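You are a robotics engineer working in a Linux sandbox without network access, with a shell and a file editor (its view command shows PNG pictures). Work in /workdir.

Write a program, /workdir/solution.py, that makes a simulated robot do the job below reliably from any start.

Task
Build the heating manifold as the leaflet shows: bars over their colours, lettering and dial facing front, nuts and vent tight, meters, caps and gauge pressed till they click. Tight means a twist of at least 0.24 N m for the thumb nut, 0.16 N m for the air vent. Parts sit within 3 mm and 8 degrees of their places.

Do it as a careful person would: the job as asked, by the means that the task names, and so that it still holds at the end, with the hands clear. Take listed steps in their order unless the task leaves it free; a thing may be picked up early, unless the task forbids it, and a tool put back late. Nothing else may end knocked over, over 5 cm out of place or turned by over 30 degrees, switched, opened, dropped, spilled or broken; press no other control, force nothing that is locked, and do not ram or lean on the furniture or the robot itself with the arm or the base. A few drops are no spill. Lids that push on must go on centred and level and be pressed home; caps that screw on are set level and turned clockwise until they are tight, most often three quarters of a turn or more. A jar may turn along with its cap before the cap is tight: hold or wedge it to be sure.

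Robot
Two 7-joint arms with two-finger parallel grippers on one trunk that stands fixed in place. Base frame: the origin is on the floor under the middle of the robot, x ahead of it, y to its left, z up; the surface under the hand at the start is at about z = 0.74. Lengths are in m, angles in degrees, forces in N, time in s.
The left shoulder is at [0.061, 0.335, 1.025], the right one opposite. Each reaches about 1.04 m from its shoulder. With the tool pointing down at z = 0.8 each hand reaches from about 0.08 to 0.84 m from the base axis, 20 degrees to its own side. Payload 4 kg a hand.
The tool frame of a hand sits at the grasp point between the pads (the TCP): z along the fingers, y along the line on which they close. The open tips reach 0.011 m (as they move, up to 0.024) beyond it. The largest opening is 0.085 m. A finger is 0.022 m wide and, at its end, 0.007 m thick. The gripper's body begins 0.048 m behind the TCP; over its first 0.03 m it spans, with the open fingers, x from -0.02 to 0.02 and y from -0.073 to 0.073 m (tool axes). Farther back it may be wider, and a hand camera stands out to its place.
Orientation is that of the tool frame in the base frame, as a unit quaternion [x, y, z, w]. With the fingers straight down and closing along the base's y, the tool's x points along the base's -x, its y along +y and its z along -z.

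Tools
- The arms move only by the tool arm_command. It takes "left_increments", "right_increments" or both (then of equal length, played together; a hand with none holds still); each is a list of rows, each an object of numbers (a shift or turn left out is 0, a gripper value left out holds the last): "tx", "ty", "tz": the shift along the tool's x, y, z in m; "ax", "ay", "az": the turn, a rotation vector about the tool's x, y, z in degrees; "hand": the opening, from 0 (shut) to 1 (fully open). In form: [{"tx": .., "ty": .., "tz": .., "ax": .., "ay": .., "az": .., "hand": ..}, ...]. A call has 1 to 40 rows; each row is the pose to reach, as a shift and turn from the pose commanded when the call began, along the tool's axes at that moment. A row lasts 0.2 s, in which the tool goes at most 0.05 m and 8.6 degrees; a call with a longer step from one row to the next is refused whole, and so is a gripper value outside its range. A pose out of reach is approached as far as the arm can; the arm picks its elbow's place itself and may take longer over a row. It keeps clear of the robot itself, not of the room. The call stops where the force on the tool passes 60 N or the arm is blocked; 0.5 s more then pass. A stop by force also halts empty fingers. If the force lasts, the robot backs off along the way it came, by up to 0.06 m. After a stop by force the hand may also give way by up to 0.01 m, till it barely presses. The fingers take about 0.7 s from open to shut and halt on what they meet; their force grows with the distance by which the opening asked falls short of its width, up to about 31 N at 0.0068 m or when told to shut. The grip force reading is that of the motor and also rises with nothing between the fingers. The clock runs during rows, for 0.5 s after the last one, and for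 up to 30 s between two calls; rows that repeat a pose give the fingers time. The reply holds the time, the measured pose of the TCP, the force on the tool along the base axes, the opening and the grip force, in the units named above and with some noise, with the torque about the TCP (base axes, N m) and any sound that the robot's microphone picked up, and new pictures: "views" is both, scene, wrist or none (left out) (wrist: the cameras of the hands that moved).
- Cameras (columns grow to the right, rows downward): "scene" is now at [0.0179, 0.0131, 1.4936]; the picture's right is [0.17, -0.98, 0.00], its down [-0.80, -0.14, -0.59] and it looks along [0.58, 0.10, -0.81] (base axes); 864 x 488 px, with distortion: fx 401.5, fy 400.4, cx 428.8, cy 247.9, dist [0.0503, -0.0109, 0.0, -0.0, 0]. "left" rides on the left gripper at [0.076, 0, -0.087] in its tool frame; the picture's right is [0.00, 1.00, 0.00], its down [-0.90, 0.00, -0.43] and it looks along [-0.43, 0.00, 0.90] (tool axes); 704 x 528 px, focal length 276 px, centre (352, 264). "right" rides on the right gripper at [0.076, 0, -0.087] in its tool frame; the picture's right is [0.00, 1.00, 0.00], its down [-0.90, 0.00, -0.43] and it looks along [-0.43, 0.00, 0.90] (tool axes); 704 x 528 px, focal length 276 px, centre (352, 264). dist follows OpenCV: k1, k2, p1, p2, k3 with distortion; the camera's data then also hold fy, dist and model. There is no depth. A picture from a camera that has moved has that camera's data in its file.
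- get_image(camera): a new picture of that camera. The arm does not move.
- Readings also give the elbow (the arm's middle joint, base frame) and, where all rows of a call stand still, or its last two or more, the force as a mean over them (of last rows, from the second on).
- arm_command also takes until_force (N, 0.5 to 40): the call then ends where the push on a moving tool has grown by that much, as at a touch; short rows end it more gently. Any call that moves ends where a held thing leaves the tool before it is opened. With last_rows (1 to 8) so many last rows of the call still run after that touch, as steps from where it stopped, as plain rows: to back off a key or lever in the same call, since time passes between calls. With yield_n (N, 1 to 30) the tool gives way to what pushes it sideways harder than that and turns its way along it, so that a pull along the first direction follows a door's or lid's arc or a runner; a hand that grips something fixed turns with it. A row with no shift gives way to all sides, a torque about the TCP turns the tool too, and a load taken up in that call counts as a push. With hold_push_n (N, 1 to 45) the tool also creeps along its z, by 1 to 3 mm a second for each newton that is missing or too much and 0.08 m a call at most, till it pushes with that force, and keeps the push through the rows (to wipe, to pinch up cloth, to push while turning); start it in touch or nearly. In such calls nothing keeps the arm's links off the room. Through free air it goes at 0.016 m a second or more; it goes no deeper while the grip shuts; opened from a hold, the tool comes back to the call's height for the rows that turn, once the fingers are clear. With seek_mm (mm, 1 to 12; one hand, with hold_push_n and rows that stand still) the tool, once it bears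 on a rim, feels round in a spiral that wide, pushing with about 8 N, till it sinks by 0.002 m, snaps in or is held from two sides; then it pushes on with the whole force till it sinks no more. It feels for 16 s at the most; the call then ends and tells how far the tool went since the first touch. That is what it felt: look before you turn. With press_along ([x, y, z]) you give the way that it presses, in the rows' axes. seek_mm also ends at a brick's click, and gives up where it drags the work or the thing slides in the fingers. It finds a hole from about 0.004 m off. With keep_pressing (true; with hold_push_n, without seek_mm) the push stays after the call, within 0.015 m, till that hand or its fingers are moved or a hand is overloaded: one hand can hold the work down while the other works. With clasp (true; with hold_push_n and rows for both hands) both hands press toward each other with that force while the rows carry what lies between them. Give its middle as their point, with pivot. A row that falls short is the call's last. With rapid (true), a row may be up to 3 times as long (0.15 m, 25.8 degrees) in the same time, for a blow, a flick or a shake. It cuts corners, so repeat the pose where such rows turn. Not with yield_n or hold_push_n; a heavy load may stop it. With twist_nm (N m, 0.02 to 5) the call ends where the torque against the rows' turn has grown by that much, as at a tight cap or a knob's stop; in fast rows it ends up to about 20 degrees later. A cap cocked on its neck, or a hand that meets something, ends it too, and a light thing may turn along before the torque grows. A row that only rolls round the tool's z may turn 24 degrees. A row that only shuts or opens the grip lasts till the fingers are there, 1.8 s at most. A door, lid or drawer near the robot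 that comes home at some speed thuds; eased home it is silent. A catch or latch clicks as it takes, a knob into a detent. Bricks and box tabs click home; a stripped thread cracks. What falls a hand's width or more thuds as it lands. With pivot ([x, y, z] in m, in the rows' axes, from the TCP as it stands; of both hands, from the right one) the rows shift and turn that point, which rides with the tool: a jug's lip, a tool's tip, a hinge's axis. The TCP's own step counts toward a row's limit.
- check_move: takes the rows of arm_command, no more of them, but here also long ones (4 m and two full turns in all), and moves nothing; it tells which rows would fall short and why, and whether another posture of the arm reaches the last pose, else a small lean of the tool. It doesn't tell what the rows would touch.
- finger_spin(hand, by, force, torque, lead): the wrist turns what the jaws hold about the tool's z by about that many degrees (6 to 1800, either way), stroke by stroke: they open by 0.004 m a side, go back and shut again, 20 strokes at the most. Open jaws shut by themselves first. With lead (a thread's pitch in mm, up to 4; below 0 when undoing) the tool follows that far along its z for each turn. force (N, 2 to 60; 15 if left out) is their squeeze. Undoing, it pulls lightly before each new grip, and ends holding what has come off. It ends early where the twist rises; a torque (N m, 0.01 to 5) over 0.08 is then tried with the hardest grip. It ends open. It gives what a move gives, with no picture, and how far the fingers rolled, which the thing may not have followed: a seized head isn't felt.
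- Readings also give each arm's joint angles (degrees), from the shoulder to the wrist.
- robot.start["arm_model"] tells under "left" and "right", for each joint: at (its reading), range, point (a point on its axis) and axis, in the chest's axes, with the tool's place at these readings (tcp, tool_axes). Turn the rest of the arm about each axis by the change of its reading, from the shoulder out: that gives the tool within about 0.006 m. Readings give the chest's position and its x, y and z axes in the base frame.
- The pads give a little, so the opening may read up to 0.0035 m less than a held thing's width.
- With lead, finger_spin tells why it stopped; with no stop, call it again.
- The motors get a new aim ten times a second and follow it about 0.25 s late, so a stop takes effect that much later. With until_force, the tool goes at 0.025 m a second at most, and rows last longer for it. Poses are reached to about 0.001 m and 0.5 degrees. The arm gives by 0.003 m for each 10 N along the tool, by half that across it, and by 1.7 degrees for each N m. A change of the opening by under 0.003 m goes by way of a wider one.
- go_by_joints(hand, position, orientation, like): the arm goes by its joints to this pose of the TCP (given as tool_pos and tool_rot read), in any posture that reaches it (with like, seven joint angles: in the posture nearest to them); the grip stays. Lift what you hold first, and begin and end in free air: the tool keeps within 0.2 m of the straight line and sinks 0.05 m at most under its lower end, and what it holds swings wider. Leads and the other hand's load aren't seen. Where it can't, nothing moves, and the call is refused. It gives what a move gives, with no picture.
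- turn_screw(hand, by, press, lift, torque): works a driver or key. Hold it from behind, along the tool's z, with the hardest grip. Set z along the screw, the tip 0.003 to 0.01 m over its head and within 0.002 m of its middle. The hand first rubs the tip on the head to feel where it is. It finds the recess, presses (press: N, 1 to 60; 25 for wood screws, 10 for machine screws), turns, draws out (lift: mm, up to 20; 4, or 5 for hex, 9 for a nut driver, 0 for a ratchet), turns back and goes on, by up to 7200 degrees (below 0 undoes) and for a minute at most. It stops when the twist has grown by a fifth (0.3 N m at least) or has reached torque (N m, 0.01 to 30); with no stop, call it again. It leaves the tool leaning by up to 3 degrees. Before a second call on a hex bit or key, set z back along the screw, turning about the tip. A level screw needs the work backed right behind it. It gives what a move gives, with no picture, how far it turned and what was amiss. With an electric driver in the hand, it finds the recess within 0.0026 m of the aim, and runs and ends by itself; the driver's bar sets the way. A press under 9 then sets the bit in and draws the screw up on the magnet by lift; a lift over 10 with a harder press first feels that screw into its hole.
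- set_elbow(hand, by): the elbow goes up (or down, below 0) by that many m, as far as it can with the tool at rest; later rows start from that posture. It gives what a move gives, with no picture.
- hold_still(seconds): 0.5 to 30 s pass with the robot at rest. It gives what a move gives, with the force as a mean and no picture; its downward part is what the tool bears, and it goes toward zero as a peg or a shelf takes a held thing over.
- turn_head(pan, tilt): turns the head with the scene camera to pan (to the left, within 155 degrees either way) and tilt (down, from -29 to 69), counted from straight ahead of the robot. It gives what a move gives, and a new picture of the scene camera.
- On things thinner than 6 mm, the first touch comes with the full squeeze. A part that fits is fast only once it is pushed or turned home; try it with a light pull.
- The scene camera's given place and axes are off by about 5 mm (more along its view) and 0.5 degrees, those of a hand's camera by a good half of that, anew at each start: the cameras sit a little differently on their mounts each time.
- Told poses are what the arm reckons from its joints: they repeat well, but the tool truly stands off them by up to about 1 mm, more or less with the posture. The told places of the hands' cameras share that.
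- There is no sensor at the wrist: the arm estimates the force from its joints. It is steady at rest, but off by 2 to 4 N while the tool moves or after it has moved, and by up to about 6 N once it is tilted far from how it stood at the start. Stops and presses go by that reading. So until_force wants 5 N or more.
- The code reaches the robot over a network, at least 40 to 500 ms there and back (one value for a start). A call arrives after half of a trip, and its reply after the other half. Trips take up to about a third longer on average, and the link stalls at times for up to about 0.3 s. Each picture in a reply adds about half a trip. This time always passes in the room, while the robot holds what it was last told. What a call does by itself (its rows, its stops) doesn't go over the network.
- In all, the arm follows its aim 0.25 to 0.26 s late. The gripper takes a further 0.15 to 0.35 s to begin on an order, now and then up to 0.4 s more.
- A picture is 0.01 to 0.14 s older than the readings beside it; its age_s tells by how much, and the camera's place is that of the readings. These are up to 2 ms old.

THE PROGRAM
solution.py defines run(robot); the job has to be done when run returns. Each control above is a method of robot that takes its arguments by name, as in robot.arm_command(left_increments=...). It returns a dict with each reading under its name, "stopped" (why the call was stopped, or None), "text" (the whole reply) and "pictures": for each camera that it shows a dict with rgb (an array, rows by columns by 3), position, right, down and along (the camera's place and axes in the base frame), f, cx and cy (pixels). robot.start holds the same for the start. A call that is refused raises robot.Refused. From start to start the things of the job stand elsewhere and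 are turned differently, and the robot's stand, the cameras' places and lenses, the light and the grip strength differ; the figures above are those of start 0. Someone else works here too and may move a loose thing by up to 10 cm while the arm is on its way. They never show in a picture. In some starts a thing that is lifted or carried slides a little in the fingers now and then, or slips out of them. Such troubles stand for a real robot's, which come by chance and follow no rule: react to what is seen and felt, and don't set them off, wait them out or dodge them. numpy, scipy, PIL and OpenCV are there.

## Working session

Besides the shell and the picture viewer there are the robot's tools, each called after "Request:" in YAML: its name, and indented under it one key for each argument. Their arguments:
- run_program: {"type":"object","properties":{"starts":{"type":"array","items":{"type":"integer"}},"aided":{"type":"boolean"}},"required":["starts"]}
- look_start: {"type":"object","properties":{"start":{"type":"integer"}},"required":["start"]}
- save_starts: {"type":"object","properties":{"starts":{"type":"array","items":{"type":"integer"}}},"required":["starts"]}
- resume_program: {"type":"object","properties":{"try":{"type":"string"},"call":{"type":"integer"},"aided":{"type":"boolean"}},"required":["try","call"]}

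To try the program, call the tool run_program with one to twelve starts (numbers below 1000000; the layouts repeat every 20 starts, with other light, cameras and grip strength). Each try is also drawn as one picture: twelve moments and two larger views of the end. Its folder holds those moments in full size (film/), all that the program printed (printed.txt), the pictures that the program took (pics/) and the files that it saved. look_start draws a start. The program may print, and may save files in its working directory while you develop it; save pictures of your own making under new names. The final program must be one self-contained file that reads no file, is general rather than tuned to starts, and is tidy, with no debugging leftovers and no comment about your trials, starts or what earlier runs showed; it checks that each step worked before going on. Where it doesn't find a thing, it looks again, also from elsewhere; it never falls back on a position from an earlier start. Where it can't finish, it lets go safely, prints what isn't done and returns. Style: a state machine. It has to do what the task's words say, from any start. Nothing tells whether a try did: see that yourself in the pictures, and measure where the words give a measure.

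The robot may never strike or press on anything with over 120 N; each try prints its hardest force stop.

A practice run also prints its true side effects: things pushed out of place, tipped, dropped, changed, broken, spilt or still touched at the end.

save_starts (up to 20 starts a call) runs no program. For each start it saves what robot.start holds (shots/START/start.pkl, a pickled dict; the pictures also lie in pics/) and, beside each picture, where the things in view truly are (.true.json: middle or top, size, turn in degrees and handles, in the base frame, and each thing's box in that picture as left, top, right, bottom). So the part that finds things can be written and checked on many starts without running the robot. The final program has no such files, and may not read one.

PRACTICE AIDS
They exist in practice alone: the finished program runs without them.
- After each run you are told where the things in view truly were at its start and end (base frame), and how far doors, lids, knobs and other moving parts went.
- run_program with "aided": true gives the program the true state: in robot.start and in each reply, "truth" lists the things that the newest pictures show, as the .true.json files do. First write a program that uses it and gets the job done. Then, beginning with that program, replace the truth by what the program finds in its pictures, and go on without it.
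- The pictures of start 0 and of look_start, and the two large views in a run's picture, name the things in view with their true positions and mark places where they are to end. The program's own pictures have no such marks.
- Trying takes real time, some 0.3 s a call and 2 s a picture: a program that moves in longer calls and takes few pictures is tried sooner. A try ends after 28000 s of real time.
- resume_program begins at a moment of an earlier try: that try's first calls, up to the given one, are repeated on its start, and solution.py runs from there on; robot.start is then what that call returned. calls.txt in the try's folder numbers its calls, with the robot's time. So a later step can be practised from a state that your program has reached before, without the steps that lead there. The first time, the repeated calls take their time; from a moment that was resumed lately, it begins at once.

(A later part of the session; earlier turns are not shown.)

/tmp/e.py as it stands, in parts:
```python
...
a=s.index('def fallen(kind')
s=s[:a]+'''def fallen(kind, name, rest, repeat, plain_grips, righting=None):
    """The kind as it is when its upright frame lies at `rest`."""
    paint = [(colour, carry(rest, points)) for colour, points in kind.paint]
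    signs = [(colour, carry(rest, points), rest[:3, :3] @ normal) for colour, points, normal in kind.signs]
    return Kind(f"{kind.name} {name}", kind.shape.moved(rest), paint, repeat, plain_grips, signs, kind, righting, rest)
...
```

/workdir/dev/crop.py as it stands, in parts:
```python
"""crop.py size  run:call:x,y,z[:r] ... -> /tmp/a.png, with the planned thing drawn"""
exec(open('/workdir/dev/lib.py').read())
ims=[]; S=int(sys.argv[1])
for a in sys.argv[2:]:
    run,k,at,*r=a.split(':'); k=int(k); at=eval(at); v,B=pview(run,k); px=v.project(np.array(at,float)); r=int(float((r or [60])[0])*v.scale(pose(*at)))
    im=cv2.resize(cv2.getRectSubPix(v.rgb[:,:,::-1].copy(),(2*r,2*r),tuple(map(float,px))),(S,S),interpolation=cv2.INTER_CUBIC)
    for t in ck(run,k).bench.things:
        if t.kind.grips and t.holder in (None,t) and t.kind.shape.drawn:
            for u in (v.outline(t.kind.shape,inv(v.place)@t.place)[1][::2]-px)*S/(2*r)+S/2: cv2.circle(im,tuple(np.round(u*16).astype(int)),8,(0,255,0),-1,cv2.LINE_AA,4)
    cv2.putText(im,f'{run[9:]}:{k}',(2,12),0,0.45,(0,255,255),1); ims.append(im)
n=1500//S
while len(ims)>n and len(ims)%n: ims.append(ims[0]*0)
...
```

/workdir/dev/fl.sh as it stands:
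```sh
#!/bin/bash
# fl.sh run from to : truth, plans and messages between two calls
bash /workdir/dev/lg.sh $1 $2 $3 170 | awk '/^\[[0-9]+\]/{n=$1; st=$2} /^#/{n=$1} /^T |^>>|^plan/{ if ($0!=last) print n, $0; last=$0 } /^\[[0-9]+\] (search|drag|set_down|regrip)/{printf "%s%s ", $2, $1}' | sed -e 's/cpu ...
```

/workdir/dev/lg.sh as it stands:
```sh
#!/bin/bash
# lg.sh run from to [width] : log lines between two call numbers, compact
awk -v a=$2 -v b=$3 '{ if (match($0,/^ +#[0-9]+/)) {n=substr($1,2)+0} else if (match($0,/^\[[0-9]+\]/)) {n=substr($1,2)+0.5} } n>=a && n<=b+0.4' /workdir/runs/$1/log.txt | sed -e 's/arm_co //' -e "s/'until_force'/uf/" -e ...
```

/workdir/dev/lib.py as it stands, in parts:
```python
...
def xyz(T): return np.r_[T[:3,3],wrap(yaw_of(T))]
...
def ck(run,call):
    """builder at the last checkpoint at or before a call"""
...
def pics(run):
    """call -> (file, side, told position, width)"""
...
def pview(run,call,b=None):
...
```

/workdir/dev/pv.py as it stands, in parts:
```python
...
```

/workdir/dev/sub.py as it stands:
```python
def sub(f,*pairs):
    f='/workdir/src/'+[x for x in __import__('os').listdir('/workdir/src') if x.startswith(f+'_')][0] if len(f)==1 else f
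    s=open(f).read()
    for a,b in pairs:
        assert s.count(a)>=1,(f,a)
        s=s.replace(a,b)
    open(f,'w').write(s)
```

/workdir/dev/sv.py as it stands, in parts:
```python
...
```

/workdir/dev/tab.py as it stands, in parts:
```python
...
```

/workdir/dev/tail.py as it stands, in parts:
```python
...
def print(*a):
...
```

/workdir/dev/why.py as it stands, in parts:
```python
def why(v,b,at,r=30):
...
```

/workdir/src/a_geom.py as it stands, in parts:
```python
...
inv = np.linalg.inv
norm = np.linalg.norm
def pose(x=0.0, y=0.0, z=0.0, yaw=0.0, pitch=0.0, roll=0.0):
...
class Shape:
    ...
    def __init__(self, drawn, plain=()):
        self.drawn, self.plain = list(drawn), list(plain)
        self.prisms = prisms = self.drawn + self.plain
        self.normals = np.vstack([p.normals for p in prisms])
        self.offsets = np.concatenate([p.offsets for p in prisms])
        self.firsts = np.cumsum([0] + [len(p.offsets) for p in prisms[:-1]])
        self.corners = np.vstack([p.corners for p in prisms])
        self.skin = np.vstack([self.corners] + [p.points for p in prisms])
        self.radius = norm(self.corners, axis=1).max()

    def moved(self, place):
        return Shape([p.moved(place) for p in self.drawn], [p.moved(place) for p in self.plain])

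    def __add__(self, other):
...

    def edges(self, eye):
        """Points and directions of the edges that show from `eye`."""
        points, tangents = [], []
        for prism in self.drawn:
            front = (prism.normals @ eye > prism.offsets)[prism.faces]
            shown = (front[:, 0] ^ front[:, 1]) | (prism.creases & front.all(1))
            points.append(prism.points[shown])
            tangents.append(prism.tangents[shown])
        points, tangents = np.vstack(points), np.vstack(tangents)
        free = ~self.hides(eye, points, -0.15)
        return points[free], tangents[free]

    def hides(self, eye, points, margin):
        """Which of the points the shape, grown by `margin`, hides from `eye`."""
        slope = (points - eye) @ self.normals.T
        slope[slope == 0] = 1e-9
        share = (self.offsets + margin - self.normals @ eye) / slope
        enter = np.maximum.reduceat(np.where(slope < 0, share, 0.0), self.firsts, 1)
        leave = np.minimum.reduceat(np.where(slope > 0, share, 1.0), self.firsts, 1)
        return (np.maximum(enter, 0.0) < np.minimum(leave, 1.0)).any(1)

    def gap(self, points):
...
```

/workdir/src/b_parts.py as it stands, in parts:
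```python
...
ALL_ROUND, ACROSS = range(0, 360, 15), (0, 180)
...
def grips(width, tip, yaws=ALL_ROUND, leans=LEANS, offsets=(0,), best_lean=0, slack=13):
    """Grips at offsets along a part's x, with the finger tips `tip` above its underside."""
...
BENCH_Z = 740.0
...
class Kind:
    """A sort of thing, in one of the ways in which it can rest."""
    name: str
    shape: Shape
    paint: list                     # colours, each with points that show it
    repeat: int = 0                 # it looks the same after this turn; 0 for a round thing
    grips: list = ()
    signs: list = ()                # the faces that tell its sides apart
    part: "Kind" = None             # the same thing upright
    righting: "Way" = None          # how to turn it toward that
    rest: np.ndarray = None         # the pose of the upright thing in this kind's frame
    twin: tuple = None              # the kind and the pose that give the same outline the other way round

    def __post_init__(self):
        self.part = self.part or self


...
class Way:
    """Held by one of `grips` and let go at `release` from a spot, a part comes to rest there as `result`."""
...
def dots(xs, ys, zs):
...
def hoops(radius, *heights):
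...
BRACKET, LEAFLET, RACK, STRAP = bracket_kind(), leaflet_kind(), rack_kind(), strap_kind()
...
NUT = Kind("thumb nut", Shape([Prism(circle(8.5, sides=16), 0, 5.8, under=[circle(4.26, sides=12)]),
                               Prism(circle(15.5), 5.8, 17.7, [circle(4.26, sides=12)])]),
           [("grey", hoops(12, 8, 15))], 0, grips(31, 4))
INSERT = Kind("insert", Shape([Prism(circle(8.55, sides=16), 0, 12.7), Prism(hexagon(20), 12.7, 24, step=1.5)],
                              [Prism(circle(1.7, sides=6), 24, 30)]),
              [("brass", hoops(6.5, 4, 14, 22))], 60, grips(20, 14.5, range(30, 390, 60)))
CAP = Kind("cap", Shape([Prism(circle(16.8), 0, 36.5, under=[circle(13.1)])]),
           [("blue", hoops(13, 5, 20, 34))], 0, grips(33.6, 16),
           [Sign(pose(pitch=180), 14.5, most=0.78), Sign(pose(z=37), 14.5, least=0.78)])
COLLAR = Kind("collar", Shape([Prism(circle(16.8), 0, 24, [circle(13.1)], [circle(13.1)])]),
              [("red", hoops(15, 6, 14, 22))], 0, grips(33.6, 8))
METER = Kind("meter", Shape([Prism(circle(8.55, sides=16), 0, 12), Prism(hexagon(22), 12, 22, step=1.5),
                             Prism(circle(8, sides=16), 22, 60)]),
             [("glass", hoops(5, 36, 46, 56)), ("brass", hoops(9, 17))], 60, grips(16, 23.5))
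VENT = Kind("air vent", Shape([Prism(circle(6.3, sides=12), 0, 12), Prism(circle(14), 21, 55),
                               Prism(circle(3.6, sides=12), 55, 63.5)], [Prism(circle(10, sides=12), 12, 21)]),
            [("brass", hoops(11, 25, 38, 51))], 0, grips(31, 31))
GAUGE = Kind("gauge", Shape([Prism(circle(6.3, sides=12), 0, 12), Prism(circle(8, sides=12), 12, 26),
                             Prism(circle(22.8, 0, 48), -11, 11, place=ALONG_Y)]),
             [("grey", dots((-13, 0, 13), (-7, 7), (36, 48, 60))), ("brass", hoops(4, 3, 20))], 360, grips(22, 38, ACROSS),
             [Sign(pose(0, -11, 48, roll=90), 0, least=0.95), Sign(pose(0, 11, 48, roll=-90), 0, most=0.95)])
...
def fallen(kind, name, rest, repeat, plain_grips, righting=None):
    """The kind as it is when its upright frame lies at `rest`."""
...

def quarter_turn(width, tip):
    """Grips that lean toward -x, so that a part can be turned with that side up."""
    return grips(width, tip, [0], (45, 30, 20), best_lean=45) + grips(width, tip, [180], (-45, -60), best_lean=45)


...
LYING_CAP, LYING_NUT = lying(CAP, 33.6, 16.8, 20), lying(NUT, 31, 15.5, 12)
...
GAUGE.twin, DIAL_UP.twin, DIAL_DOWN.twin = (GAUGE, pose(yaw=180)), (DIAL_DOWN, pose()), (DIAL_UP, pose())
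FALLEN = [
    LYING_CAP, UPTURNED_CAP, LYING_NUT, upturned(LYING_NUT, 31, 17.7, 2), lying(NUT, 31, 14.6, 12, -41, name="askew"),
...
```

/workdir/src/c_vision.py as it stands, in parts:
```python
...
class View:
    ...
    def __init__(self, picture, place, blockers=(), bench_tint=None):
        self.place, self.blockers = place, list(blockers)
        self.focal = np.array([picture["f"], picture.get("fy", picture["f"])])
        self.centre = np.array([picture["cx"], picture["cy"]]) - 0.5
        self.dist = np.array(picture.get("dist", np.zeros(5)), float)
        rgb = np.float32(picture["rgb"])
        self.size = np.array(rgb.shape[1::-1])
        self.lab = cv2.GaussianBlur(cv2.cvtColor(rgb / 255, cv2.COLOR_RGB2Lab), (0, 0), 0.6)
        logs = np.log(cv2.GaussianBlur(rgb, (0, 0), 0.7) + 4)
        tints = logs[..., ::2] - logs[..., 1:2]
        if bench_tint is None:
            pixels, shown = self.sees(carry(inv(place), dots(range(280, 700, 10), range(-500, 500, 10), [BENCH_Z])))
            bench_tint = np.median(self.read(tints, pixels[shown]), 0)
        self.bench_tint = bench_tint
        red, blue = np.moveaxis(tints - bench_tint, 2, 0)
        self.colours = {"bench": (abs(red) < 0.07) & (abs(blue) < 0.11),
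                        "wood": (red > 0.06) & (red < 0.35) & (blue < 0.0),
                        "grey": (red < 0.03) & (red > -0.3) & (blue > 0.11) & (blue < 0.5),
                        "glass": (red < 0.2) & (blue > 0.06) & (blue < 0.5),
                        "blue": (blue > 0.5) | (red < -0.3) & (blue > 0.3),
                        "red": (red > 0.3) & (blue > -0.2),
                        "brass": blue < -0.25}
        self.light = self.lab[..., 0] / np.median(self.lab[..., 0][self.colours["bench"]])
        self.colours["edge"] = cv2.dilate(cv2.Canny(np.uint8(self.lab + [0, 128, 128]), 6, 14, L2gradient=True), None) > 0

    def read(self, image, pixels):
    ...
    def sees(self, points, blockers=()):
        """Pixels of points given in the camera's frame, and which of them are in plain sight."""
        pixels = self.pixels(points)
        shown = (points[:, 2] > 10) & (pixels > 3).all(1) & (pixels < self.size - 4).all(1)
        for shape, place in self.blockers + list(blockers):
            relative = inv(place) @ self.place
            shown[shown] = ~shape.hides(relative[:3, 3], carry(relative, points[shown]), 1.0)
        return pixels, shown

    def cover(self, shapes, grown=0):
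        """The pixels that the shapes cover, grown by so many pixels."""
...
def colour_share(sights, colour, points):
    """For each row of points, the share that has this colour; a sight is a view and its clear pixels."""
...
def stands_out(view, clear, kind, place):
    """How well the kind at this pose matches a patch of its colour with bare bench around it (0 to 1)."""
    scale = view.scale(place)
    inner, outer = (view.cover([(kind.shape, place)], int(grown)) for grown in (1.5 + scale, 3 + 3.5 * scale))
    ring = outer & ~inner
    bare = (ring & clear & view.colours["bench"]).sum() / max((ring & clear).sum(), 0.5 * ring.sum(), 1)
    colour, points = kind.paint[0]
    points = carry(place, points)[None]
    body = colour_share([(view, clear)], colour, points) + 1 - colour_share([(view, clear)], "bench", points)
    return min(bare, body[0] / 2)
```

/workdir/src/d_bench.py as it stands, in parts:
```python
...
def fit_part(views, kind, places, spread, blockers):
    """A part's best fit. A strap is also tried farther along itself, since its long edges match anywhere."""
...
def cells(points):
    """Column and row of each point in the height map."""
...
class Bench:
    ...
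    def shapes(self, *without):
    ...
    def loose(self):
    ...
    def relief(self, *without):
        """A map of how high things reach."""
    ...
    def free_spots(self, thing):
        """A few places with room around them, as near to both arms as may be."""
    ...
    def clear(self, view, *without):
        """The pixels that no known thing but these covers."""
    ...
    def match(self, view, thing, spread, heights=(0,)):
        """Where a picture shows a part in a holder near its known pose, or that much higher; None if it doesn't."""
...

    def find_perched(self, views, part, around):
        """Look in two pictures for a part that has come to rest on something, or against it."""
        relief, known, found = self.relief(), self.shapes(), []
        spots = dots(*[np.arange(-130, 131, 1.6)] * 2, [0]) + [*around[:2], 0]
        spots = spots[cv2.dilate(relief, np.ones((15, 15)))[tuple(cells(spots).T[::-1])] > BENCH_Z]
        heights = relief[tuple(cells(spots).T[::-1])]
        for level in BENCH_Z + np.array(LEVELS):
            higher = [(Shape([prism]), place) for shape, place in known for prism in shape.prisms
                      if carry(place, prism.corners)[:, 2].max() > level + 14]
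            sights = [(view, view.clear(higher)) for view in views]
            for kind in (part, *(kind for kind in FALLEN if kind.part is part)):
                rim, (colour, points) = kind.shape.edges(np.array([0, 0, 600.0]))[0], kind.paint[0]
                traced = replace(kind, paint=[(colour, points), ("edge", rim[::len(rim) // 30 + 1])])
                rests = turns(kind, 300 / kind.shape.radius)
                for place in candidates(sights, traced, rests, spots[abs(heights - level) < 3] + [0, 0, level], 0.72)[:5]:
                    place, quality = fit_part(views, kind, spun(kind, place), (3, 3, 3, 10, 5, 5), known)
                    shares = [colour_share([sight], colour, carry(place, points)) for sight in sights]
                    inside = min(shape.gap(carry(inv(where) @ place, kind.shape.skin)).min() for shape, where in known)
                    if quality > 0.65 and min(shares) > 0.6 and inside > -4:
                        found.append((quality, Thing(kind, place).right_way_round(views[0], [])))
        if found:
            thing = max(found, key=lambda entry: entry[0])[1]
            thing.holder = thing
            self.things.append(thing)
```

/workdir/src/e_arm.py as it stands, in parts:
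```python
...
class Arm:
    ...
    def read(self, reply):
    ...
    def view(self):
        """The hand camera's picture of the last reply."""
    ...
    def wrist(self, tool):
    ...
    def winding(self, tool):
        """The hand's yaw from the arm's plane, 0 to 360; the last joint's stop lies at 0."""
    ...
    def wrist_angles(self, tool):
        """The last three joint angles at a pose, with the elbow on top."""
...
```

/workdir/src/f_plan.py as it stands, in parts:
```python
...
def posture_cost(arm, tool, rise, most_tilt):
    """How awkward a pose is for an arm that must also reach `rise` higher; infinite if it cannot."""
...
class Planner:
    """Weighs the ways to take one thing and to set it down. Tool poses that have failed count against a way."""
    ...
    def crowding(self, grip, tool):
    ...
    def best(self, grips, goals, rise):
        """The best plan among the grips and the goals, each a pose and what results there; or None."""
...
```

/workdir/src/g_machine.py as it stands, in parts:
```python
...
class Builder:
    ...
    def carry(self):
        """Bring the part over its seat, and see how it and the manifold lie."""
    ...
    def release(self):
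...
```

```bash
cd /workdir && cat > /tmp/t.py <<'E'
exec(open('/workdir/dev/lib.py').read())
for run,call,name in (('024_start307',205,'insert on'),('024_start304',141,'thumb nut on')):
    B=ck(run,call); b=B.bench; t=[t for t in b.things if t.kind.name.startswith(name)][0]
    P=Planner(b,B.arms,t,B.failed); k=t.kind; a=B.arms[1]
    print([(x.kind.name[:6],xyz(x.place)[:2].round().tolist()) for x in b.loose()])
    for spot in b.free_spots(t):
      print(spot)
      g=k.righting.grips[0]
      for yaw in range(0,360,30):
        tool=pose(*spot,yaw)@k.righting.release@g.place; w=a.wrist(tool)
        print('  ',yaw,'wind %.0f'%a.winding(tool),'w',(w+a.shoulder).round(),'%.0f'%norm(w),np.round(a.wrist_angles(tool)),'%.0f %.0f'%(posture_cost(a,tool,15,3.5),P.crowding(g,tool)))
      break
E
python3 /tmp/t.py; bash dev/lg.sh 024_start306 706 712 | grep -v "^fit"; python3 dev/crop.py 300 024_start306:707:347,164,755 024_start306:708:347,164,755 024_start313:118:624,254,755 024_start313:119:624,254,755 024_start302:164:323,-279,750
```

```text
[('collar', [608.0, -2.0]), ('cap', [530.0, -129.0]), ('cap', [591.0, -155.0]), ('cap', [539.0, -297.0]), ('collar', [604.0, -264.0]), ('collar', [619.0, -85.0]), ('insert', [350.0, -120.0])]
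[ 350. -120.  740.]
   0 wind 338 w [ 586. -120.  991.] 570 [  16.   83. -166.] inf 0
   30 wind 356 w [554.  -2. 991.] 598 [   3.   90. -177.] inf inf
   60 wind 14 w [468.  84. 991.] 587 [-10.  87. 170.] inf inf
   90 wind 33 w [350. 116. 991.] 538 [-23.  76. 161.] inf inf
   120 wind 53 w [232.  84. 991.] 455 [-40.  61. 160.] inf inf
   150 wind 75 w [146.  -2. 991.] 346 [-70.  47. 173.] inf 0
   180 wind 105 w [ 114. -120.  991.] 225 [-121.   53. -156.] inf 0
   210 wind 162 w [ 146. -238.  991.] 135 [-167.  103. -164.] inf 0
   240 wind 236 w [ 232. -324.  991.] 177 [141.  70. 149.] inf 0
   270 wind 274 w [ 350. -356.  991.] 294 [ 90.  45. 174.] inf 0
   300 wind 298 w [ 468. -324.  991.] 411 [  50.   54. -163.] inf 0
   330 wind 319 w [ 554. -238.  991.] 506 [  30.   70. -159.] inf 0
[('cap', [502.0, -287.0]), ('cap', [570.0, -251.0]), ('cap', [569.0, -439.0]), ('collar', [463.0, -394.0]), ('insert', [824.0, -366.0]), ('insert', [757.0, -162.0]), ('collar', [723.0, -64.0]), ('insert', [664.0, -59.0]), ('thumb ', [590.0, 318.0]), ('collar', [374.0, -372.0]), ('thumb ', [350.0, -250.0])]
[350.   0. 740.]
   0 wind 327 w [581.   0. 985.] 623 [  22.   89. -156.] inf inf
   30 wind 348 w [550. 116. 985.] 669 [   9.  102. -169.] inf inf
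   60 wind 7 w [466. 200. 985.] 674 [ -5. 104. 173.] inf inf
   90 wind 27 w [350. 231. 985.] 638 [-19.  93. 159.] inf 5
   120 wind 48 w [234. 200. 985.] 565 [-33.  75. 151.] inf 0
   150 wind 72 w [150. 116. 985.] 461 [-55.  55. 154.] inf 0
   180 wind 101 w [119.   0. 985.] 342 [-97.  44. 175.] inf 0
   210 wind 143 w [ 150. -116.  985.] 241 [-150.   59. -168.] inf 0
   240 wind 203 w [ 234. -200.  985.] 226 [162.  65. 171.] inf 0
   270 wind 251 w [ 350. -231.  985.] 314 [111.  46. 178.] inf 1
   300 wind 282 w [ 466. -200.  985.] 432 [  63.   51. -157.] inf inf
   330 wind 306 w [ 550. -116.  985.] 541 [  37.   70. -151.] inf inf
#706 t1500 l n1 pic -> [367.6,140.6,812.8] w84.8 F[1.7,-3.3,-1.7] g0 T0.08 j3,7 13,20  {'hardest press of base,trunk or arm so far': '44 N','stops so 
[706] choose thumb nut 2
plan thumb nut 2 left thumb nut on its side [350,170,740,-60,0] hand yaw 150 lean -0 RELAY thumb nut on its side[350,170,740,-60,0] cpu 0.1
[706] approach thumb nut 2
#707 t1505 l n18 pic -> [350.6,169.8,819.6] w84.8 F[1.8,-0.4,-0.7] g0 T0.09 j3,7 14,15  {'hardest press of base,trunk or arm so far': '44 N','stops so
#708 t1507 l n3 pic -> [350.4,169.3,870.6] w84.8 F[0.9,-0.2,-0.9] g0 T-0.04 j3,7 17,10  {'hardest press of base,trunk or arm so far': '44 N','stops so
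>> thumb nut 2: the thumb nut on its side is not where it was
plan thumb nut 2 left thumb nut on its side [350,170,740,-60,0] hand yaw 150 lean -0 RELAY thumb nut on its side[350,170,740,-60,0] cpu 2.3
[708] choose thumb nut 2
[708] search thumb nut 2
#709 t1510 l n2 pic -> [379.8,169.4,900.3] w84.8 F[0.9,-0.8,-0.5] g0 T-0.02 j3,7 19,9  {'hardest press of base,trunk or arm so far': '44 N','stops so 
#710 t1515 l n16 pic -> [379.6,169.8,899.5] w84.8 F[2.2,-1.4,-0.7] g0 T0.1 j3,7 -6,97  {'hardest press of base,trunk or arm so far': '44 N','stops so 
lacking ['thumb nut'] missing [] leaflet [789.6,58.3] datum [np.float64(-0.0),np.float64(0.3)] cpu 4.5
[710] choose thumb nut 2
[710] search thumb nut 2
#711 t1521 l n14 pic -> [389.7,58.7,899.4] w84.8 F[1.3,-1.5,-1] g0 T0.03 j3,7 14,10  {'hardest press of base,trunk or arm so far': '44 N','stops so fa
#712 t1527 l n17 pic -> [389.4,58.1,900.4] w84.8 F[1.3,-0.4,1.1] g0 T-0.08 j3,7 -18,110  {'hardest press of base,trunk or arm so far': '44 N','stops s
lacking ['thumb nut'] missing [] leaflet [789.6,58.3] datum [np.float64(-0.0),np.float64(0.3)] cpu 9.0
```

View /tmp/a.png

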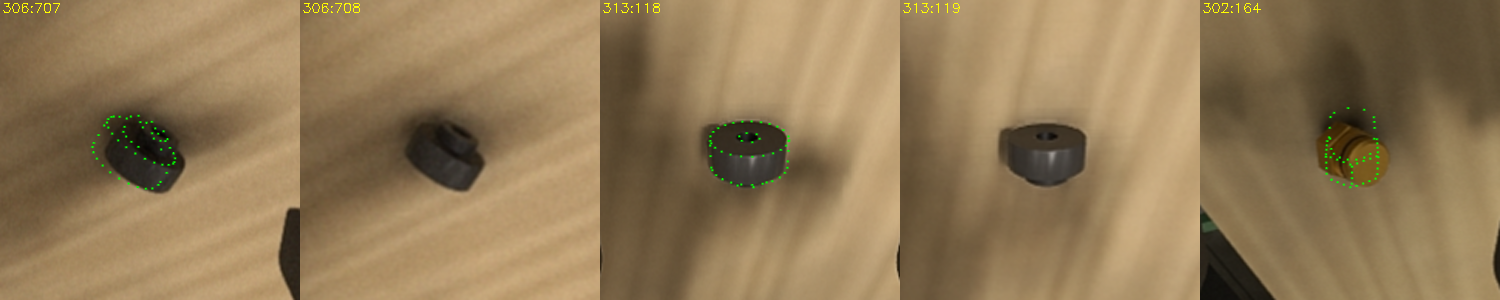

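```bash
cd /workdir && cat > /tmp/t.py <<'E'
exec(open('/workdir/dev/lib.py').read()); exec(open('/workdir/dev/why.py').read())
for run,call,at in (('024_start306',707,(347,164,740)),('024_start306',708,(347,164,740)),('024_start313',118,(624,254,740)),('024_start313',119,(624,254,740))):
    v,B=pview(run,call); b=B.bench; print(run,call,[k.name for k in b.astray]); why(v,b,at)
    k=LYING_NUT; clear=b.clear(v,*b.loose()); t=[t for t in b.things if t.kind is k][0]
    p,q=fit_part([v],k,[t.place],(3,3,0,10),b.shapes(*b.loose())); print(t.holder is t,xyz(p),q,stands_out(v,clear,k,p),[ (c,colour_share([(v,clear)],c,carry(p,pts)[None])) for c,pts in k.paint], colour_share([(v,clear)],'bench',carry(p,k.paint[0][1])[None]))
E
python3 /tmp/t.py; grep "T blue manifold" runs/024_start309/log.txt | tail -3;  python3 dev/pv.py 500 024_309:50 024_309:51 024_309:52 024_309:54 024_309:56 024_301:46
```

```text
024_start306 707 ['strap', 'thumb nut']
    1.09 thumb nut askew [344.8, 167.6, -75.3] whole 1.00 s0 0.75 q 0.50
    0.98 thumb nut on its side [343.3, 161.0, 31.3] whole 1.00 s0 0.69 q 0.30
    0.92 thumb nut upside down [340.2, 170.3, 0.0] whole 1.00 s0 0.62 q 0.33
False [349.08 168.76 740.   -67.57] 0.38945597 0.46875 [('grey', array([0.38]))] [0.44]
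024_start306 708 ['strap', 'thumb nut']
    1.46 thumb nut on its side [345.9, 167.2, -61.0] whole 1.00 s0 0.50 q 0.71
False [345.87 167.22 740.   -61.01] 0.7114168 0.75 [('grey', array([0.75]))] [0.25]
024_start313 118 ['strap', 'thumb nut']
    1.29 thumb nut on its side [625.3, 254.1, 102.1] whole 1.00 s0 0.44 q 0.79
    0.98 thumb nut askew [623.7, 256.5, -6.1] whole 1.00 s0 0.56 q 0.35
    0.76 thumb nut upside down [625.5, 258.6, -0.0] whole 1.00 s0 0.56 q 0.32
False [625.25 254.07 740.   102.11] 0.7854864 0.5 [('grey', array([0.5]))] [0.5]
024_start313 119 ['strap', 'thumb nut']
    1.41 thumb nut on its side [625.5, 254.0, 102.4] whole 1.00 s0 0.62 q 0.79
    1.26 thumb nut askew [624.8, 256.6, -80.8] whole 1.00 s0 0.81 q 0.57
    0.93 thumb nut upside down [624.3, 256.4, -0.0] whole 1.00 s0 0.56 q 0.43
False [625.44 254.02 740.   102.06] 0.78599346 0.625 [('grey', array([0.62]))] [0.38]
        T blue manifold bar [631, 330, 776, -138, 7]
        T blue manifold bar [628, 330, 775, -137, 7]
        T blue manifold bar [648, 307, 762, -161, 90]
```

View /tmp/a.png

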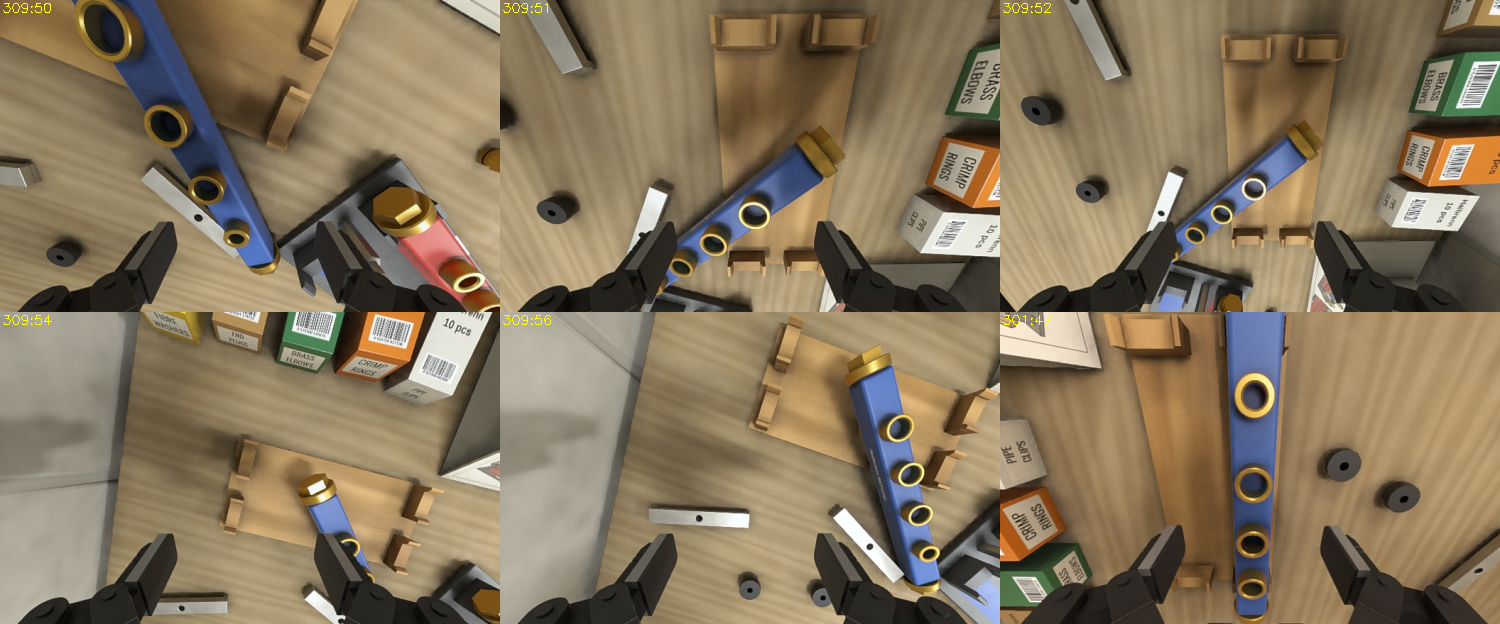

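```bash
cd /workdir && cat > /tmp/t.py <<'E'
exec(open('/workdir/dev/lib.py').read())
ims=[]
for run,call in (('024_start306',707),('024_start313',118),('024_start304',156),('024_start309',50),('024_start302',164),('023_start215',96)):
    v,B=pview(run,min(c for c in pics(run) if c>=call)); im=v.rgb[:,:,::-1].copy()
    L=v.lab[...,0]; local=cv2.medianBlur(np.uint8(L*2),81)/2
    im[v.colours['grey']]=(255,0,0)
    im[v.colours['bench']&(v.light<0.55)]=(0,200,200); im[v.colours['bench']&(v.light<0.45)]=(0,0,255)
    ims.append(cv2.resize(im[:400],(500,284),interpolation=cv2.INTER_AREA))
cv2.imwrite('/tmp/a.png',np.vstack([np.hstack(ims[:3]),np.hstack(ims[3:])]))
E
python3 /tmp/t.py
```

```text
(no output)
```

View /tmp/a.png

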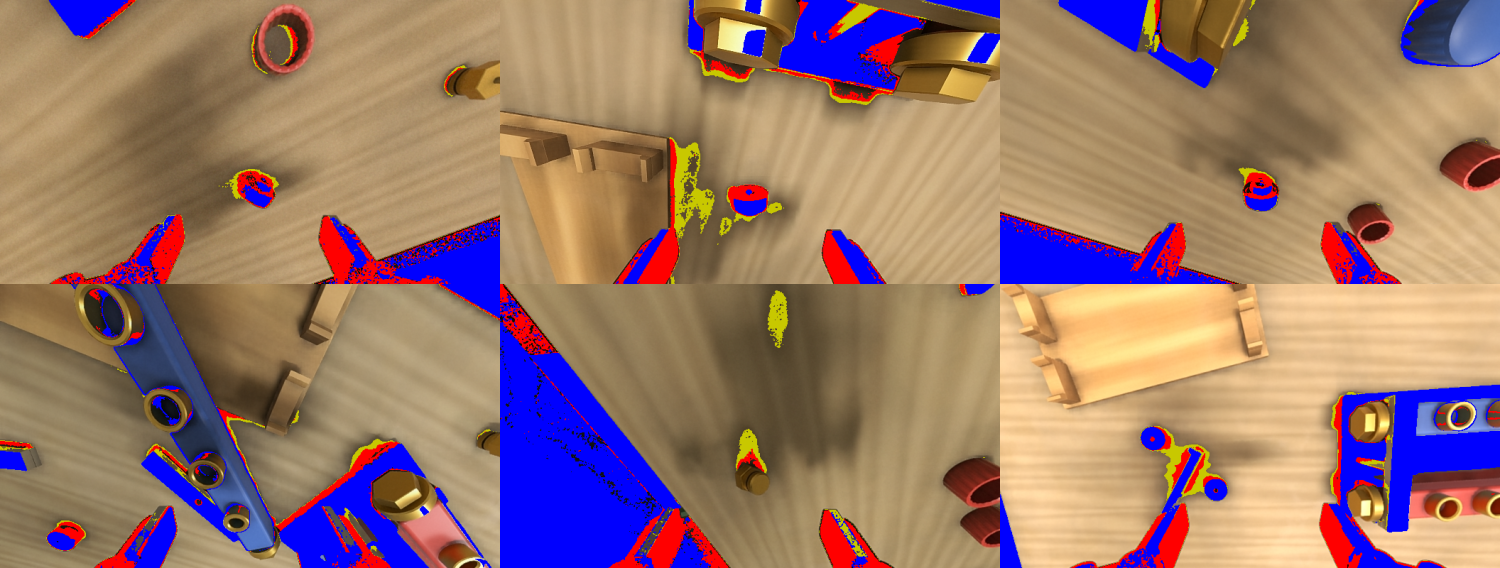

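```bash
cd /workdir && cp -r src src_v2
python3 - <<'E'
import sys; sys.path.insert(0,'dev')
from sub import sub
s=open('src/b_parts.py').read()
i=s.index('def quarter_turn'); j=s.index('FALLEN = [')
s=s[:i]+'''def turning_grips(width, tip, turn=90, offsets=(0,)):
    """Grips that lean toward -x, so that a part can be turned by this angle with that side going up."""
    leans = [lean for lean in (0, 15, 30, 45, 60) if turn - lean <= 65]
    return [grip for yaw, side in ((0, 1), (180, -1))
            for grip in grips(width, tip, [yaw], side * np.array(leans), offsets, best_lean=turn / 2)]


def lying(kind, width, axis, waist, tilt=90, spin=0, name="on its side"):
    """A part whose top has tipped toward -x; `axis` is the height of the point `waist` above its foot."""
    rest = pose(z=axis, pitch=-tilt) @ pose(z=-waist, yaw=spin)
    tip, length = max(2.0, axis - 12), kind.shape.corners[:, 2].max()
    across = grips(width, tip, ACROSS) + grips(width, tip, ACROSS, offsets=(6, -6), slack=7)
    aslant = [replace(grip, cost=grip.cost + 20) for grip in grips(width, tip, (25, 155, 205, 335), slack=20)]
    along = grips(length, tip, (90, 270), offsets=[waist - length / 2], best_lean=-10) if abs(tilt - 90) < 10 else []
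    return fallen(kind, name, rest, 360, across + aslant + along, Way(turning_grips(width, tip, tilt), inv(rest), kind))


def upturned(side, width, rest, tip, tilt=180):
    """A part on its head. It is righted by way of its `side`."""
    rest = pose(z=rest[0], pitch=-tilt) @ pose(z=-rest[1])
    level = tilt == 180
    return fallen(side.part, "upside down", rest, 0 if level else 360, grips(width, tip, ALL_ROUND if level else ACROSS),
                  Way(turning_grips(width, tip, tilt - 90), side.rest @ inv(rest), side))


LYING_CAP, LYING_NUT, LYING_INSERT = lying(CAP, 33.6, 16.8, 20), lying(NUT, 31, 15.5, 12), lying(INSERT, 21.5, 10, 18)
UPTURNED_CAP = upturned(LYING_CAP, 33.6, (17, 20), 9)
DIAL_UP = lying(GAUGE, 45.5, 11, 48, spin=90, name="on its back")
DIAL_DOWN = lying(GAUGE, 45.5, 11, 48, spin=-90, name="on its face")
DIAL_RIGHT = lying(GAUGE, 22, 22.8, 48, 69.5, name="on its rim")
DIAL_LEFT = lying(GAUGE, 22, 22.8, 48, 69.5, 180, "on its other rim")
SIDEWAYS_STRAP = fallen(
    STRAP, "on its side", pose(0, -10.7, 10, roll=-90), 360, grips(10, 6, ACROSS, offsets=(0, 30, -30)),
    Way(grips(10, 12, ACROSS, [0], (0, 30, -30), slack=7), pose(0, 10, 0, roll=54) @ pose(0, 10.7), STRAP))
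SIDEWAYS_STRAP.paint[0] = "grey", SIDEWAYS_STRAP.paint[0][1] * [1, 1, 0] + [0, 0, 19]   # its faces mirror the bench
LYING_CAP.twin, GAUGE.twin = (LYING_CAP, pose(3.5, yaw=180)), (GAUGE, pose(yaw=180))
for one, other in ((CAP, UPTURNED_CAP), (DIAL_UP, DIAL_DOWN), (DIAL_RIGHT, DIAL_LEFT)):
    one.twin, other.twin = (other, pose()), (one, pose())
FALLEN = [
    LYING_CAP, UPTURNED_CAP, lying(COLLAR, 33.6, 16.8, 14), lying(METER, 16, 9.7, 38, 94), lying(VENT, 31, 15, 38),
    LYING_NUT, upturned(LYING_NUT, 31, (5.7, 12), 2), lying(NUT, 31, 14.6, 12, 41, name="askew"),
    LYING_INSERT, upturned(LYING_INSERT, 21.5, (10.7, 18), 2, 144), DIAL_UP, DIAL_DOWN, DIAL_RIGHT, DIAL_LEFT, SIDEWAYS_STRAP,
    fallen(STRAP, "upside down", pose(z=15.7, pitch=180), 180, STRAP.grips,
           Way(turning_grips(20, 1.5, 110, [-48]), pose(-44, 0, 65.5, pitch=110) @ pose(z=-5), STRAP)),
]


'''
s=s.replace("def upturned(side, width, rest, tip, tilt=180):","def upturned(side, width, axis, waist, tip, tilt=180):").replace("rest = pose(z=rest[0], pitch=-tilt) @ pose(z=-rest[1])\n    level = tilt == 180","rest, level = pose(z=axis, pitch=-tilt) @ pose(z=-waist), tilt == 180")
s=s.replace("(17, 20), 9","17, 20, 9").replace("(5.7, 12), 2","5.7, 12, 2").replace("(10.7, 18), 2","10.7, 18, 2")
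s=s.replace('[("grey", hoops(12, 8, 15))]','[("black", hoops(12, 8, 15))]').replace('[("grey", dots((-13, 0, 13)','[("black", dots((-13, 0, 13)')
s=s.replace("rest: np.ndarray = None         # the pose","rest: np.ndarray = None         # the pose")
open('src/b_parts.py','w').write(s)
sub('c',('''        self.colours["edge"] = cv2.dilate(cv2.Canny(np.uint8(self.lab + [0, 128, 128]), 6, 14, L2gradient=True), None) > 0
''','''        self.colours["black"] = self.colours["grey"] | self.colours["bench"] & (self.light < 0.45)
'''),
('''    body = colour_share([(view, clear)], colour, points) + 1 - colour_share([(view, clear)], "bench", points)
    return min(bare, body[0] / 2)
''','''    own, bench = (colour_share([(view, clear)], each, points)[0] for each in (colour, "bench"))
    return min(bare, (own + max(own, 1 - bench)) / 2)
'''))
E
cat > /tmp/t.py <<'E'
exec(open('/workdir/dev/lib.py').read())
for k in FALLEN: print(k.name,'lowest %.1f'%k.shape.corners[:,2].min(),len(k.grips),len(k.righting.grips), 'release low %.1f'%carry(k.righting.release,k.shape.corners)[:,2].min())
E
python3 /tmp/t.py; tail -c 300 src/b_parts.py | cat -A | tail -4; head -3 src/c_vision.py
```

```text
cap on its side lowest 0.0 84 6 release low 0.0
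cap upside down lowest 0.5 168 6 release low 0.0
collar on its side lowest 0.0 84 6 release low -0.0
meter on its side lowest -1.9 84 6 release low -0.0
air vent on its side lowest 1.0 84 6 release low 0.0
thumb nut on its side lowest 0.0 84 6 release low -0.0
thumb nut upside down lowest -0.0 168 6 release low -0.0
thumb nut askew lowest -0.2 70 10 release low -0.0
insert on its side lowest -1.5 84 6 release low 0.0
insert upside down lowest -0.9 14 10 release low -1.5
gauge on its back lowest -0.0 84 6 release low 0.0
gauge on its face lowest -0.0 84 6 release low 0.0
gauge on its rim lowest 0.1 70 8 release low -0.0
gauge on its other rim lowest 0.1 70 8 release low -0.0
strap on its side lowest 0.0 42 6 release low 0.0
strap upside down lowest -0.0 70 4 release low -1.6
           Way(turning_grips(20, 1.5, 110, [-48]), pose(-44, 0, 65.5, pitch=110) @ pose(z=-5), STRAP)),$
]$
$
$
# ----------------------------------------------------------------------------
# Pictures: finding things by their colours and fitting shapes to their edges
# ----------------------------------------------------------------------------
```

```bash
cd /workdir && python3 - <<'E'
import sys; sys.path.insert(0,'dev')
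from sub import sub
sub('a',('''        free = ~self.hides(eye, points, -0.15)
''','''        free = self.entry(eye, points, -0.15) == 1
'''),
('''    def hides(self, eye, points, margin):
        """Which of the points the shape, grown by `margin`, hides from `eye`."""
''','''    def entry(self, eye, points, margin):
        """The share of the way from `eye` to each point at which the shape, grown by `margin`, is met; else 1."""
'''),
('''        return (np.maximum(enter, 0.0) < np.minimum(leave, 1.0)).any(1)
''','''        return np.where(np.maximum(enter, 0.0) < np.minimum(leave, 1.0), enter, 1.0).min(1)
'''),
('''        points, tangents = [], []
        for prism in self.drawn:
            front = (prism.normals @ eye > prism.offsets)[prism.faces]
            shown = (front[:, 0] ^ front[:, 1]) | (prism.creases & front.all(1))
            points.append(prism.points[shown])
            tangents.append(prism.tangents[shown])
        points, tangents = np.vstack(points), np.vstack(tangents)
''','''        shown = self.facing(eye)
        points, tangents = self.points[shown], self.tangents[shown]
'''),
('''    def edges(self, eye):
''','''    def facing(self, eyes, which=slice(None)):
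        """Which edge points lie on a contour, or on a crease that is turned toward each eye."""
        front = eyes @ self.normals.T > self.offsets
        one, other = front[..., self.faces[which, 0]], front[..., self.faces[which, 1]]
        return (one ^ other) | (one & other & self.creases[which])

    def edges(self, eye):
'''),
('''        self.radius = norm(self.corners, axis=1).max()
''','''        self.radius = norm(self.corners, axis=1).max()
        if self.drawn:
            self.points, self.tangents, self.faces, self.creases = map(np.concatenate, zip(
                *((p.points, p.tangents, p.faces + first, p.creases) for p, first in zip(self.drawn, self.firsts))))
'''))
sub('c',('''~shape.hides(relative[:3, 3], carry(relative, points[shown]), 1.0)''','''shape.entry(relative[:3, 3], carry(relative, points[shown]), 1.0) == 1'''))
open('src/c_vision.py','a').write('''class Scan:
    """A view made ready for rating many poses at once: how far off the known shapes are, and how its edges run."""

    def __init__(self, view, shapes):
        self.view, self.depth = view, np.full(view.size[::-1] // 2, 1000.0)
        for shape, place in view.blockers + shapes:
            rows, columns = np.nonzero(view.cover([(shape, place)], 2)[::2, ::2])
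            ends = 1000 * np.c_[(2 * np.c_[columns, rows] - view.centre) / view.focal, np.ones(len(rows))]
            relative = inv(place) @ view.place
            depths = 1000 * shape.entry(relative[:3, 3], carry(relative, ends), 0.5)
            self.depth[rows, columns] = np.minimum(self.depth[rows, columns], depths)
        self.depth = cv2.resize(self.depth, view.size, interpolation=cv2.INTER_NEAREST)
        self.depth[[0, -1]] = self.depth[:, [0, -1]] = 0
        down, right = np.gradient(view.lab, axis=(0, 1))
        squares = ((down - 1j * right) ** 2).sum(2)
        squares /= abs(squares) + 4
        self.grain = np.dstack([squares.real, squares.imag])    # the edges' direction, at twice its angle

    def sees(self, points):
        pixels = self.view.pixels(points)
        return pixels, points[..., 2] < self.view.read(self.depth, pixels)

    def colours(self, kind, places):
        """For each pose, the share of the kind's paint that is in sight, and the share that looks as it should."""
        relative, seen, hits = inv(self.view.place) @ places, 0, 0
        paint = [(colour, points[::len(points) // 12 + 1]) for colour, points in kind.paint if colour != "bench"]
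        for colour, points in paint:
            pixels, shown = self.sees(points @ relative[:, :3, :3].transpose(0, 2, 1) + relative[:, None, :3, 3])
            seen, hits = seen + shown.mean(1), hits + (shown & self.view.read(self.view.colours[colour], pixels)).mean(1)
        return np.array([seen, hits]) / len(paint)

    def edges(self, shape, places, blur):
        """The same for the shape's edges, which may be off by about `blur` pixels."""
        relative, some = inv(self.view.place) @ places, slice(None, None, len(shape.points) // 250 + 1)
        turns, shifts = relative[:, :3, :3], relative[:, :3, 3]
        owners, numbers = np.nonzero(shape.facing(-np.einsum("kij,ki->kj", turns, shifts), some))
        points, runs = (np.einsum("kij,kj->ki", turns[owners], each[some][numbers]) for each in (shape.points, shape.tangents))
        pixels, shown = self.sees(points + shifts[owners])
        runs = self.view.pixels(points + shifts[owners] + runs) - pixels
        angles = 2 * np.arctan2(runs[:, 1], runs[:, 0])
        grain = self.view.read(cv2.GaussianBlur(self.grain, (0, 0), blur), pixels) * np.hypot(1, 0.6 * blur)
        hits = np.clip(grain[:, 0] * np.cos(angles) + grain[:, 1] * np.sin(angles), -0.2, 1)
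        return np.array([np.bincount(owners, each, len(places)) for each in (shown, shown * hits)]) / np.bincount(owners)


def scattered(random, count, shift, turn):
    """Random poses with these spreads of position and of yaw, pitch and roll."""
    places = np.tile(np.eye(4), (count, 1, 1))
    places[:, :3, :3] = Rotation.from_euler("ZYX", random.normal(0, turn, (count, 3)), degrees=True).as_matrix()
    places[:, :3, 3] = random.normal(0, shift, (count, 3))
    return places


def hunt(scans, kind, spots):
    """The poses of any tilt at which a kind may lie, by random trials from the spots that close in on the best."""
    def share(ratings):
        seen, hits = np.sum(ratings, 0)
        return hits / np.maximum(seen, 1.5)

    def rate(places, blur=None):
        colours = share([scan.colours(kind, places @ inv(middle)) for scan in scans])
        return colours + (2 * share([scan.edges(kind.shape, places @ inv(middle), blur) for scan in scans]) if blur else 0)

    random, low, high = np.random.default_rng(0), kind.shape.corners.min(0), kind.shape.corners.max(0)
    middle, swing = pose(*(low + high) / 2), 120 / np.maximum(np.roll(high - low, 1), np.roll(high - low, -1))[::-1]
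    places = scattered(random, len(spots), 0, (999, 12, 999) if (high - low)[0] > 100 else 999)
    places[:, :3, 3] = spots
    colours = rate(places)
    places = places[colours > min(0.6, np.quantile(colours, 0.998))][:20000]
    scores = rate(places, 3)
    for count, step, blur in ((400, 2.5, 3), (250, 2, 3), (150, 2, 2), (100, 1.5, 2), (60, 1, 1.4), (40, 1, 1), (30, 0.6, 1)):
        places = places[np.argsort(-scores)[:count]]
        changes = scattered(random, 16 * len(places), step, step * swing).reshape(-1, 16, 4, 4)
        changes[:, 0] = np.eye(4)
        trials = places[:, None] @ changes
        rated = rate(trials.reshape(-1, 4, 4), blur).reshape(-1, 16)
        places, scores = trials[np.arange(len(trials)), rated.argmax(1)], rated.max(1)
    distinct = []
    for place in places[np.argsort(-scores)]:
        if len(distinct) < 4 and all(norm((place - other)[:3, 3]) > 8 or (inv(other) @ place)[2, 2] < 0.8 for other in distinct):
            distinct.append(place)
    hunt.scores=np.sort(scores)[::-1]
    return [[place @ flip @ inv(middle) for flip in (pose(), pose(pitch=180), pose(yaw=180))] for place in distinct]


''')
s=open('src/d_bench.py').read()
i=s.index('    def find_perched')
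s=s[:i]+'''    def find_perched(self, views, part, around, reach=130):
        """Look in several pictures for a part that lies anyhow, as on something or against it."""
        known, found = self.shapes(), []
        scans = [Scan(view, known + [(LEAFLET.shape, self.leaflet)]) for view in views]
        spots = np.random.default_rng(0).uniform((-reach, -reach, 0), (reach, reach, 1), (150000, 3)) + [*around[:2], 0]
        tops = cv2.dilate(self.relief(), np.ones((9, 9)))[tuple(cells(spots).T[::-1])] + 35
        spots[:, 2] = BENCH_Z + 8 + spots[:, 2] * (tops - BENCH_Z - 8)
        for places in hunt(scans, part, spots):
            place, quality = fit_part(views, part, places, (3, 3, 3, 10 * bool(part.repeat), 10, 10), known)
            seen, hits = np.array([scan.colours(part, place[None])[:, 0] for scan in scans]).T
            edges=np.array([scan.edges(part.shape, place[None],1)[:, 0] for scan in scans]).sum(0)
            found.append((quality, hits.sum()/max(seen.sum(),1e-3), np.sort(seen)[-2], edges[1]/max(edges[0],1.5), place))
        return found


'''
open('src/d_bench.py','w').write(s)
E
tail -n 4 src/c_vision.py | cat -A | cut -c1-60; grep -n -B3 "^class Scan" src/c_vision.py
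cat > dev/ds2.py <<'E'
"""search pairs after drops -> dev/ds2.pk: (run, call of search, picture calls, part name, spot, truth)"""
exec(open('/workdir/dev/lib.py').read())
NAMES={'strap':'clamp strap','thumb nut':'thumb nut','insert':'valve insert','cap':'blue valve cap','meter':'flow meter','collar':'red lock collar','blue bar':'blue manifold bar'}
out=[]
for d in sorted(glob.glob('/workdir/runs/024_*')):
    run=os.path.basename(d); L=open(d+'/log.txt').read().split('\n'); P=sorted(pics(run)); T=[]; cur=None; cnt=0
    for i,l in enumerate(L):
        m=re.match(r'\s+T (.*) (\[.*\])',l)
        if m: T.append((m[1],eval(m[2])))
        m=re.match(r'>> HOOK drop (.*?)( \d)? \[',l) or re.match(r'>> (.*?)( \d)?: .*held thing left',l)
        if m: cur=m[1]; cnt=0
        m=re.match(r'\[(\d+)\] grasp|\[(\d+)\] drag|>> HOOK skip',l)
        if m: cur=None
        m=re.match(r'\[(\d+)\] search',l)
        if m and cur and cnt<4:
            cnt+=1; n=int(m[1]); nxt=next(int(x[1]) for x in (re.match(r'\[(\d+)\] choose',y) for y in L[i+1:]) if x)
            calls=[c for c in P if n<c<=nxt]; tr=[t for a,t in T if a==NAMES.get(cur)]
            if len(calls)==2: out.append((run,n,calls,cur,tr[-1] if tr else None))
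pickle.dump(out,open('/workdir/dev/ds2.pk','wb')); print(len(out))
E
python3 dev/ds2.py
```

```text
    hunt.scores=np.sort(scores)[::-1]$
    return [[place @ flip @ inv(middle) for flip in (pose(),
$
$
200-    return min(bare, (own + max(own, 1 - bench)) / 2)
201-
202-
203:class Scan:
80
```

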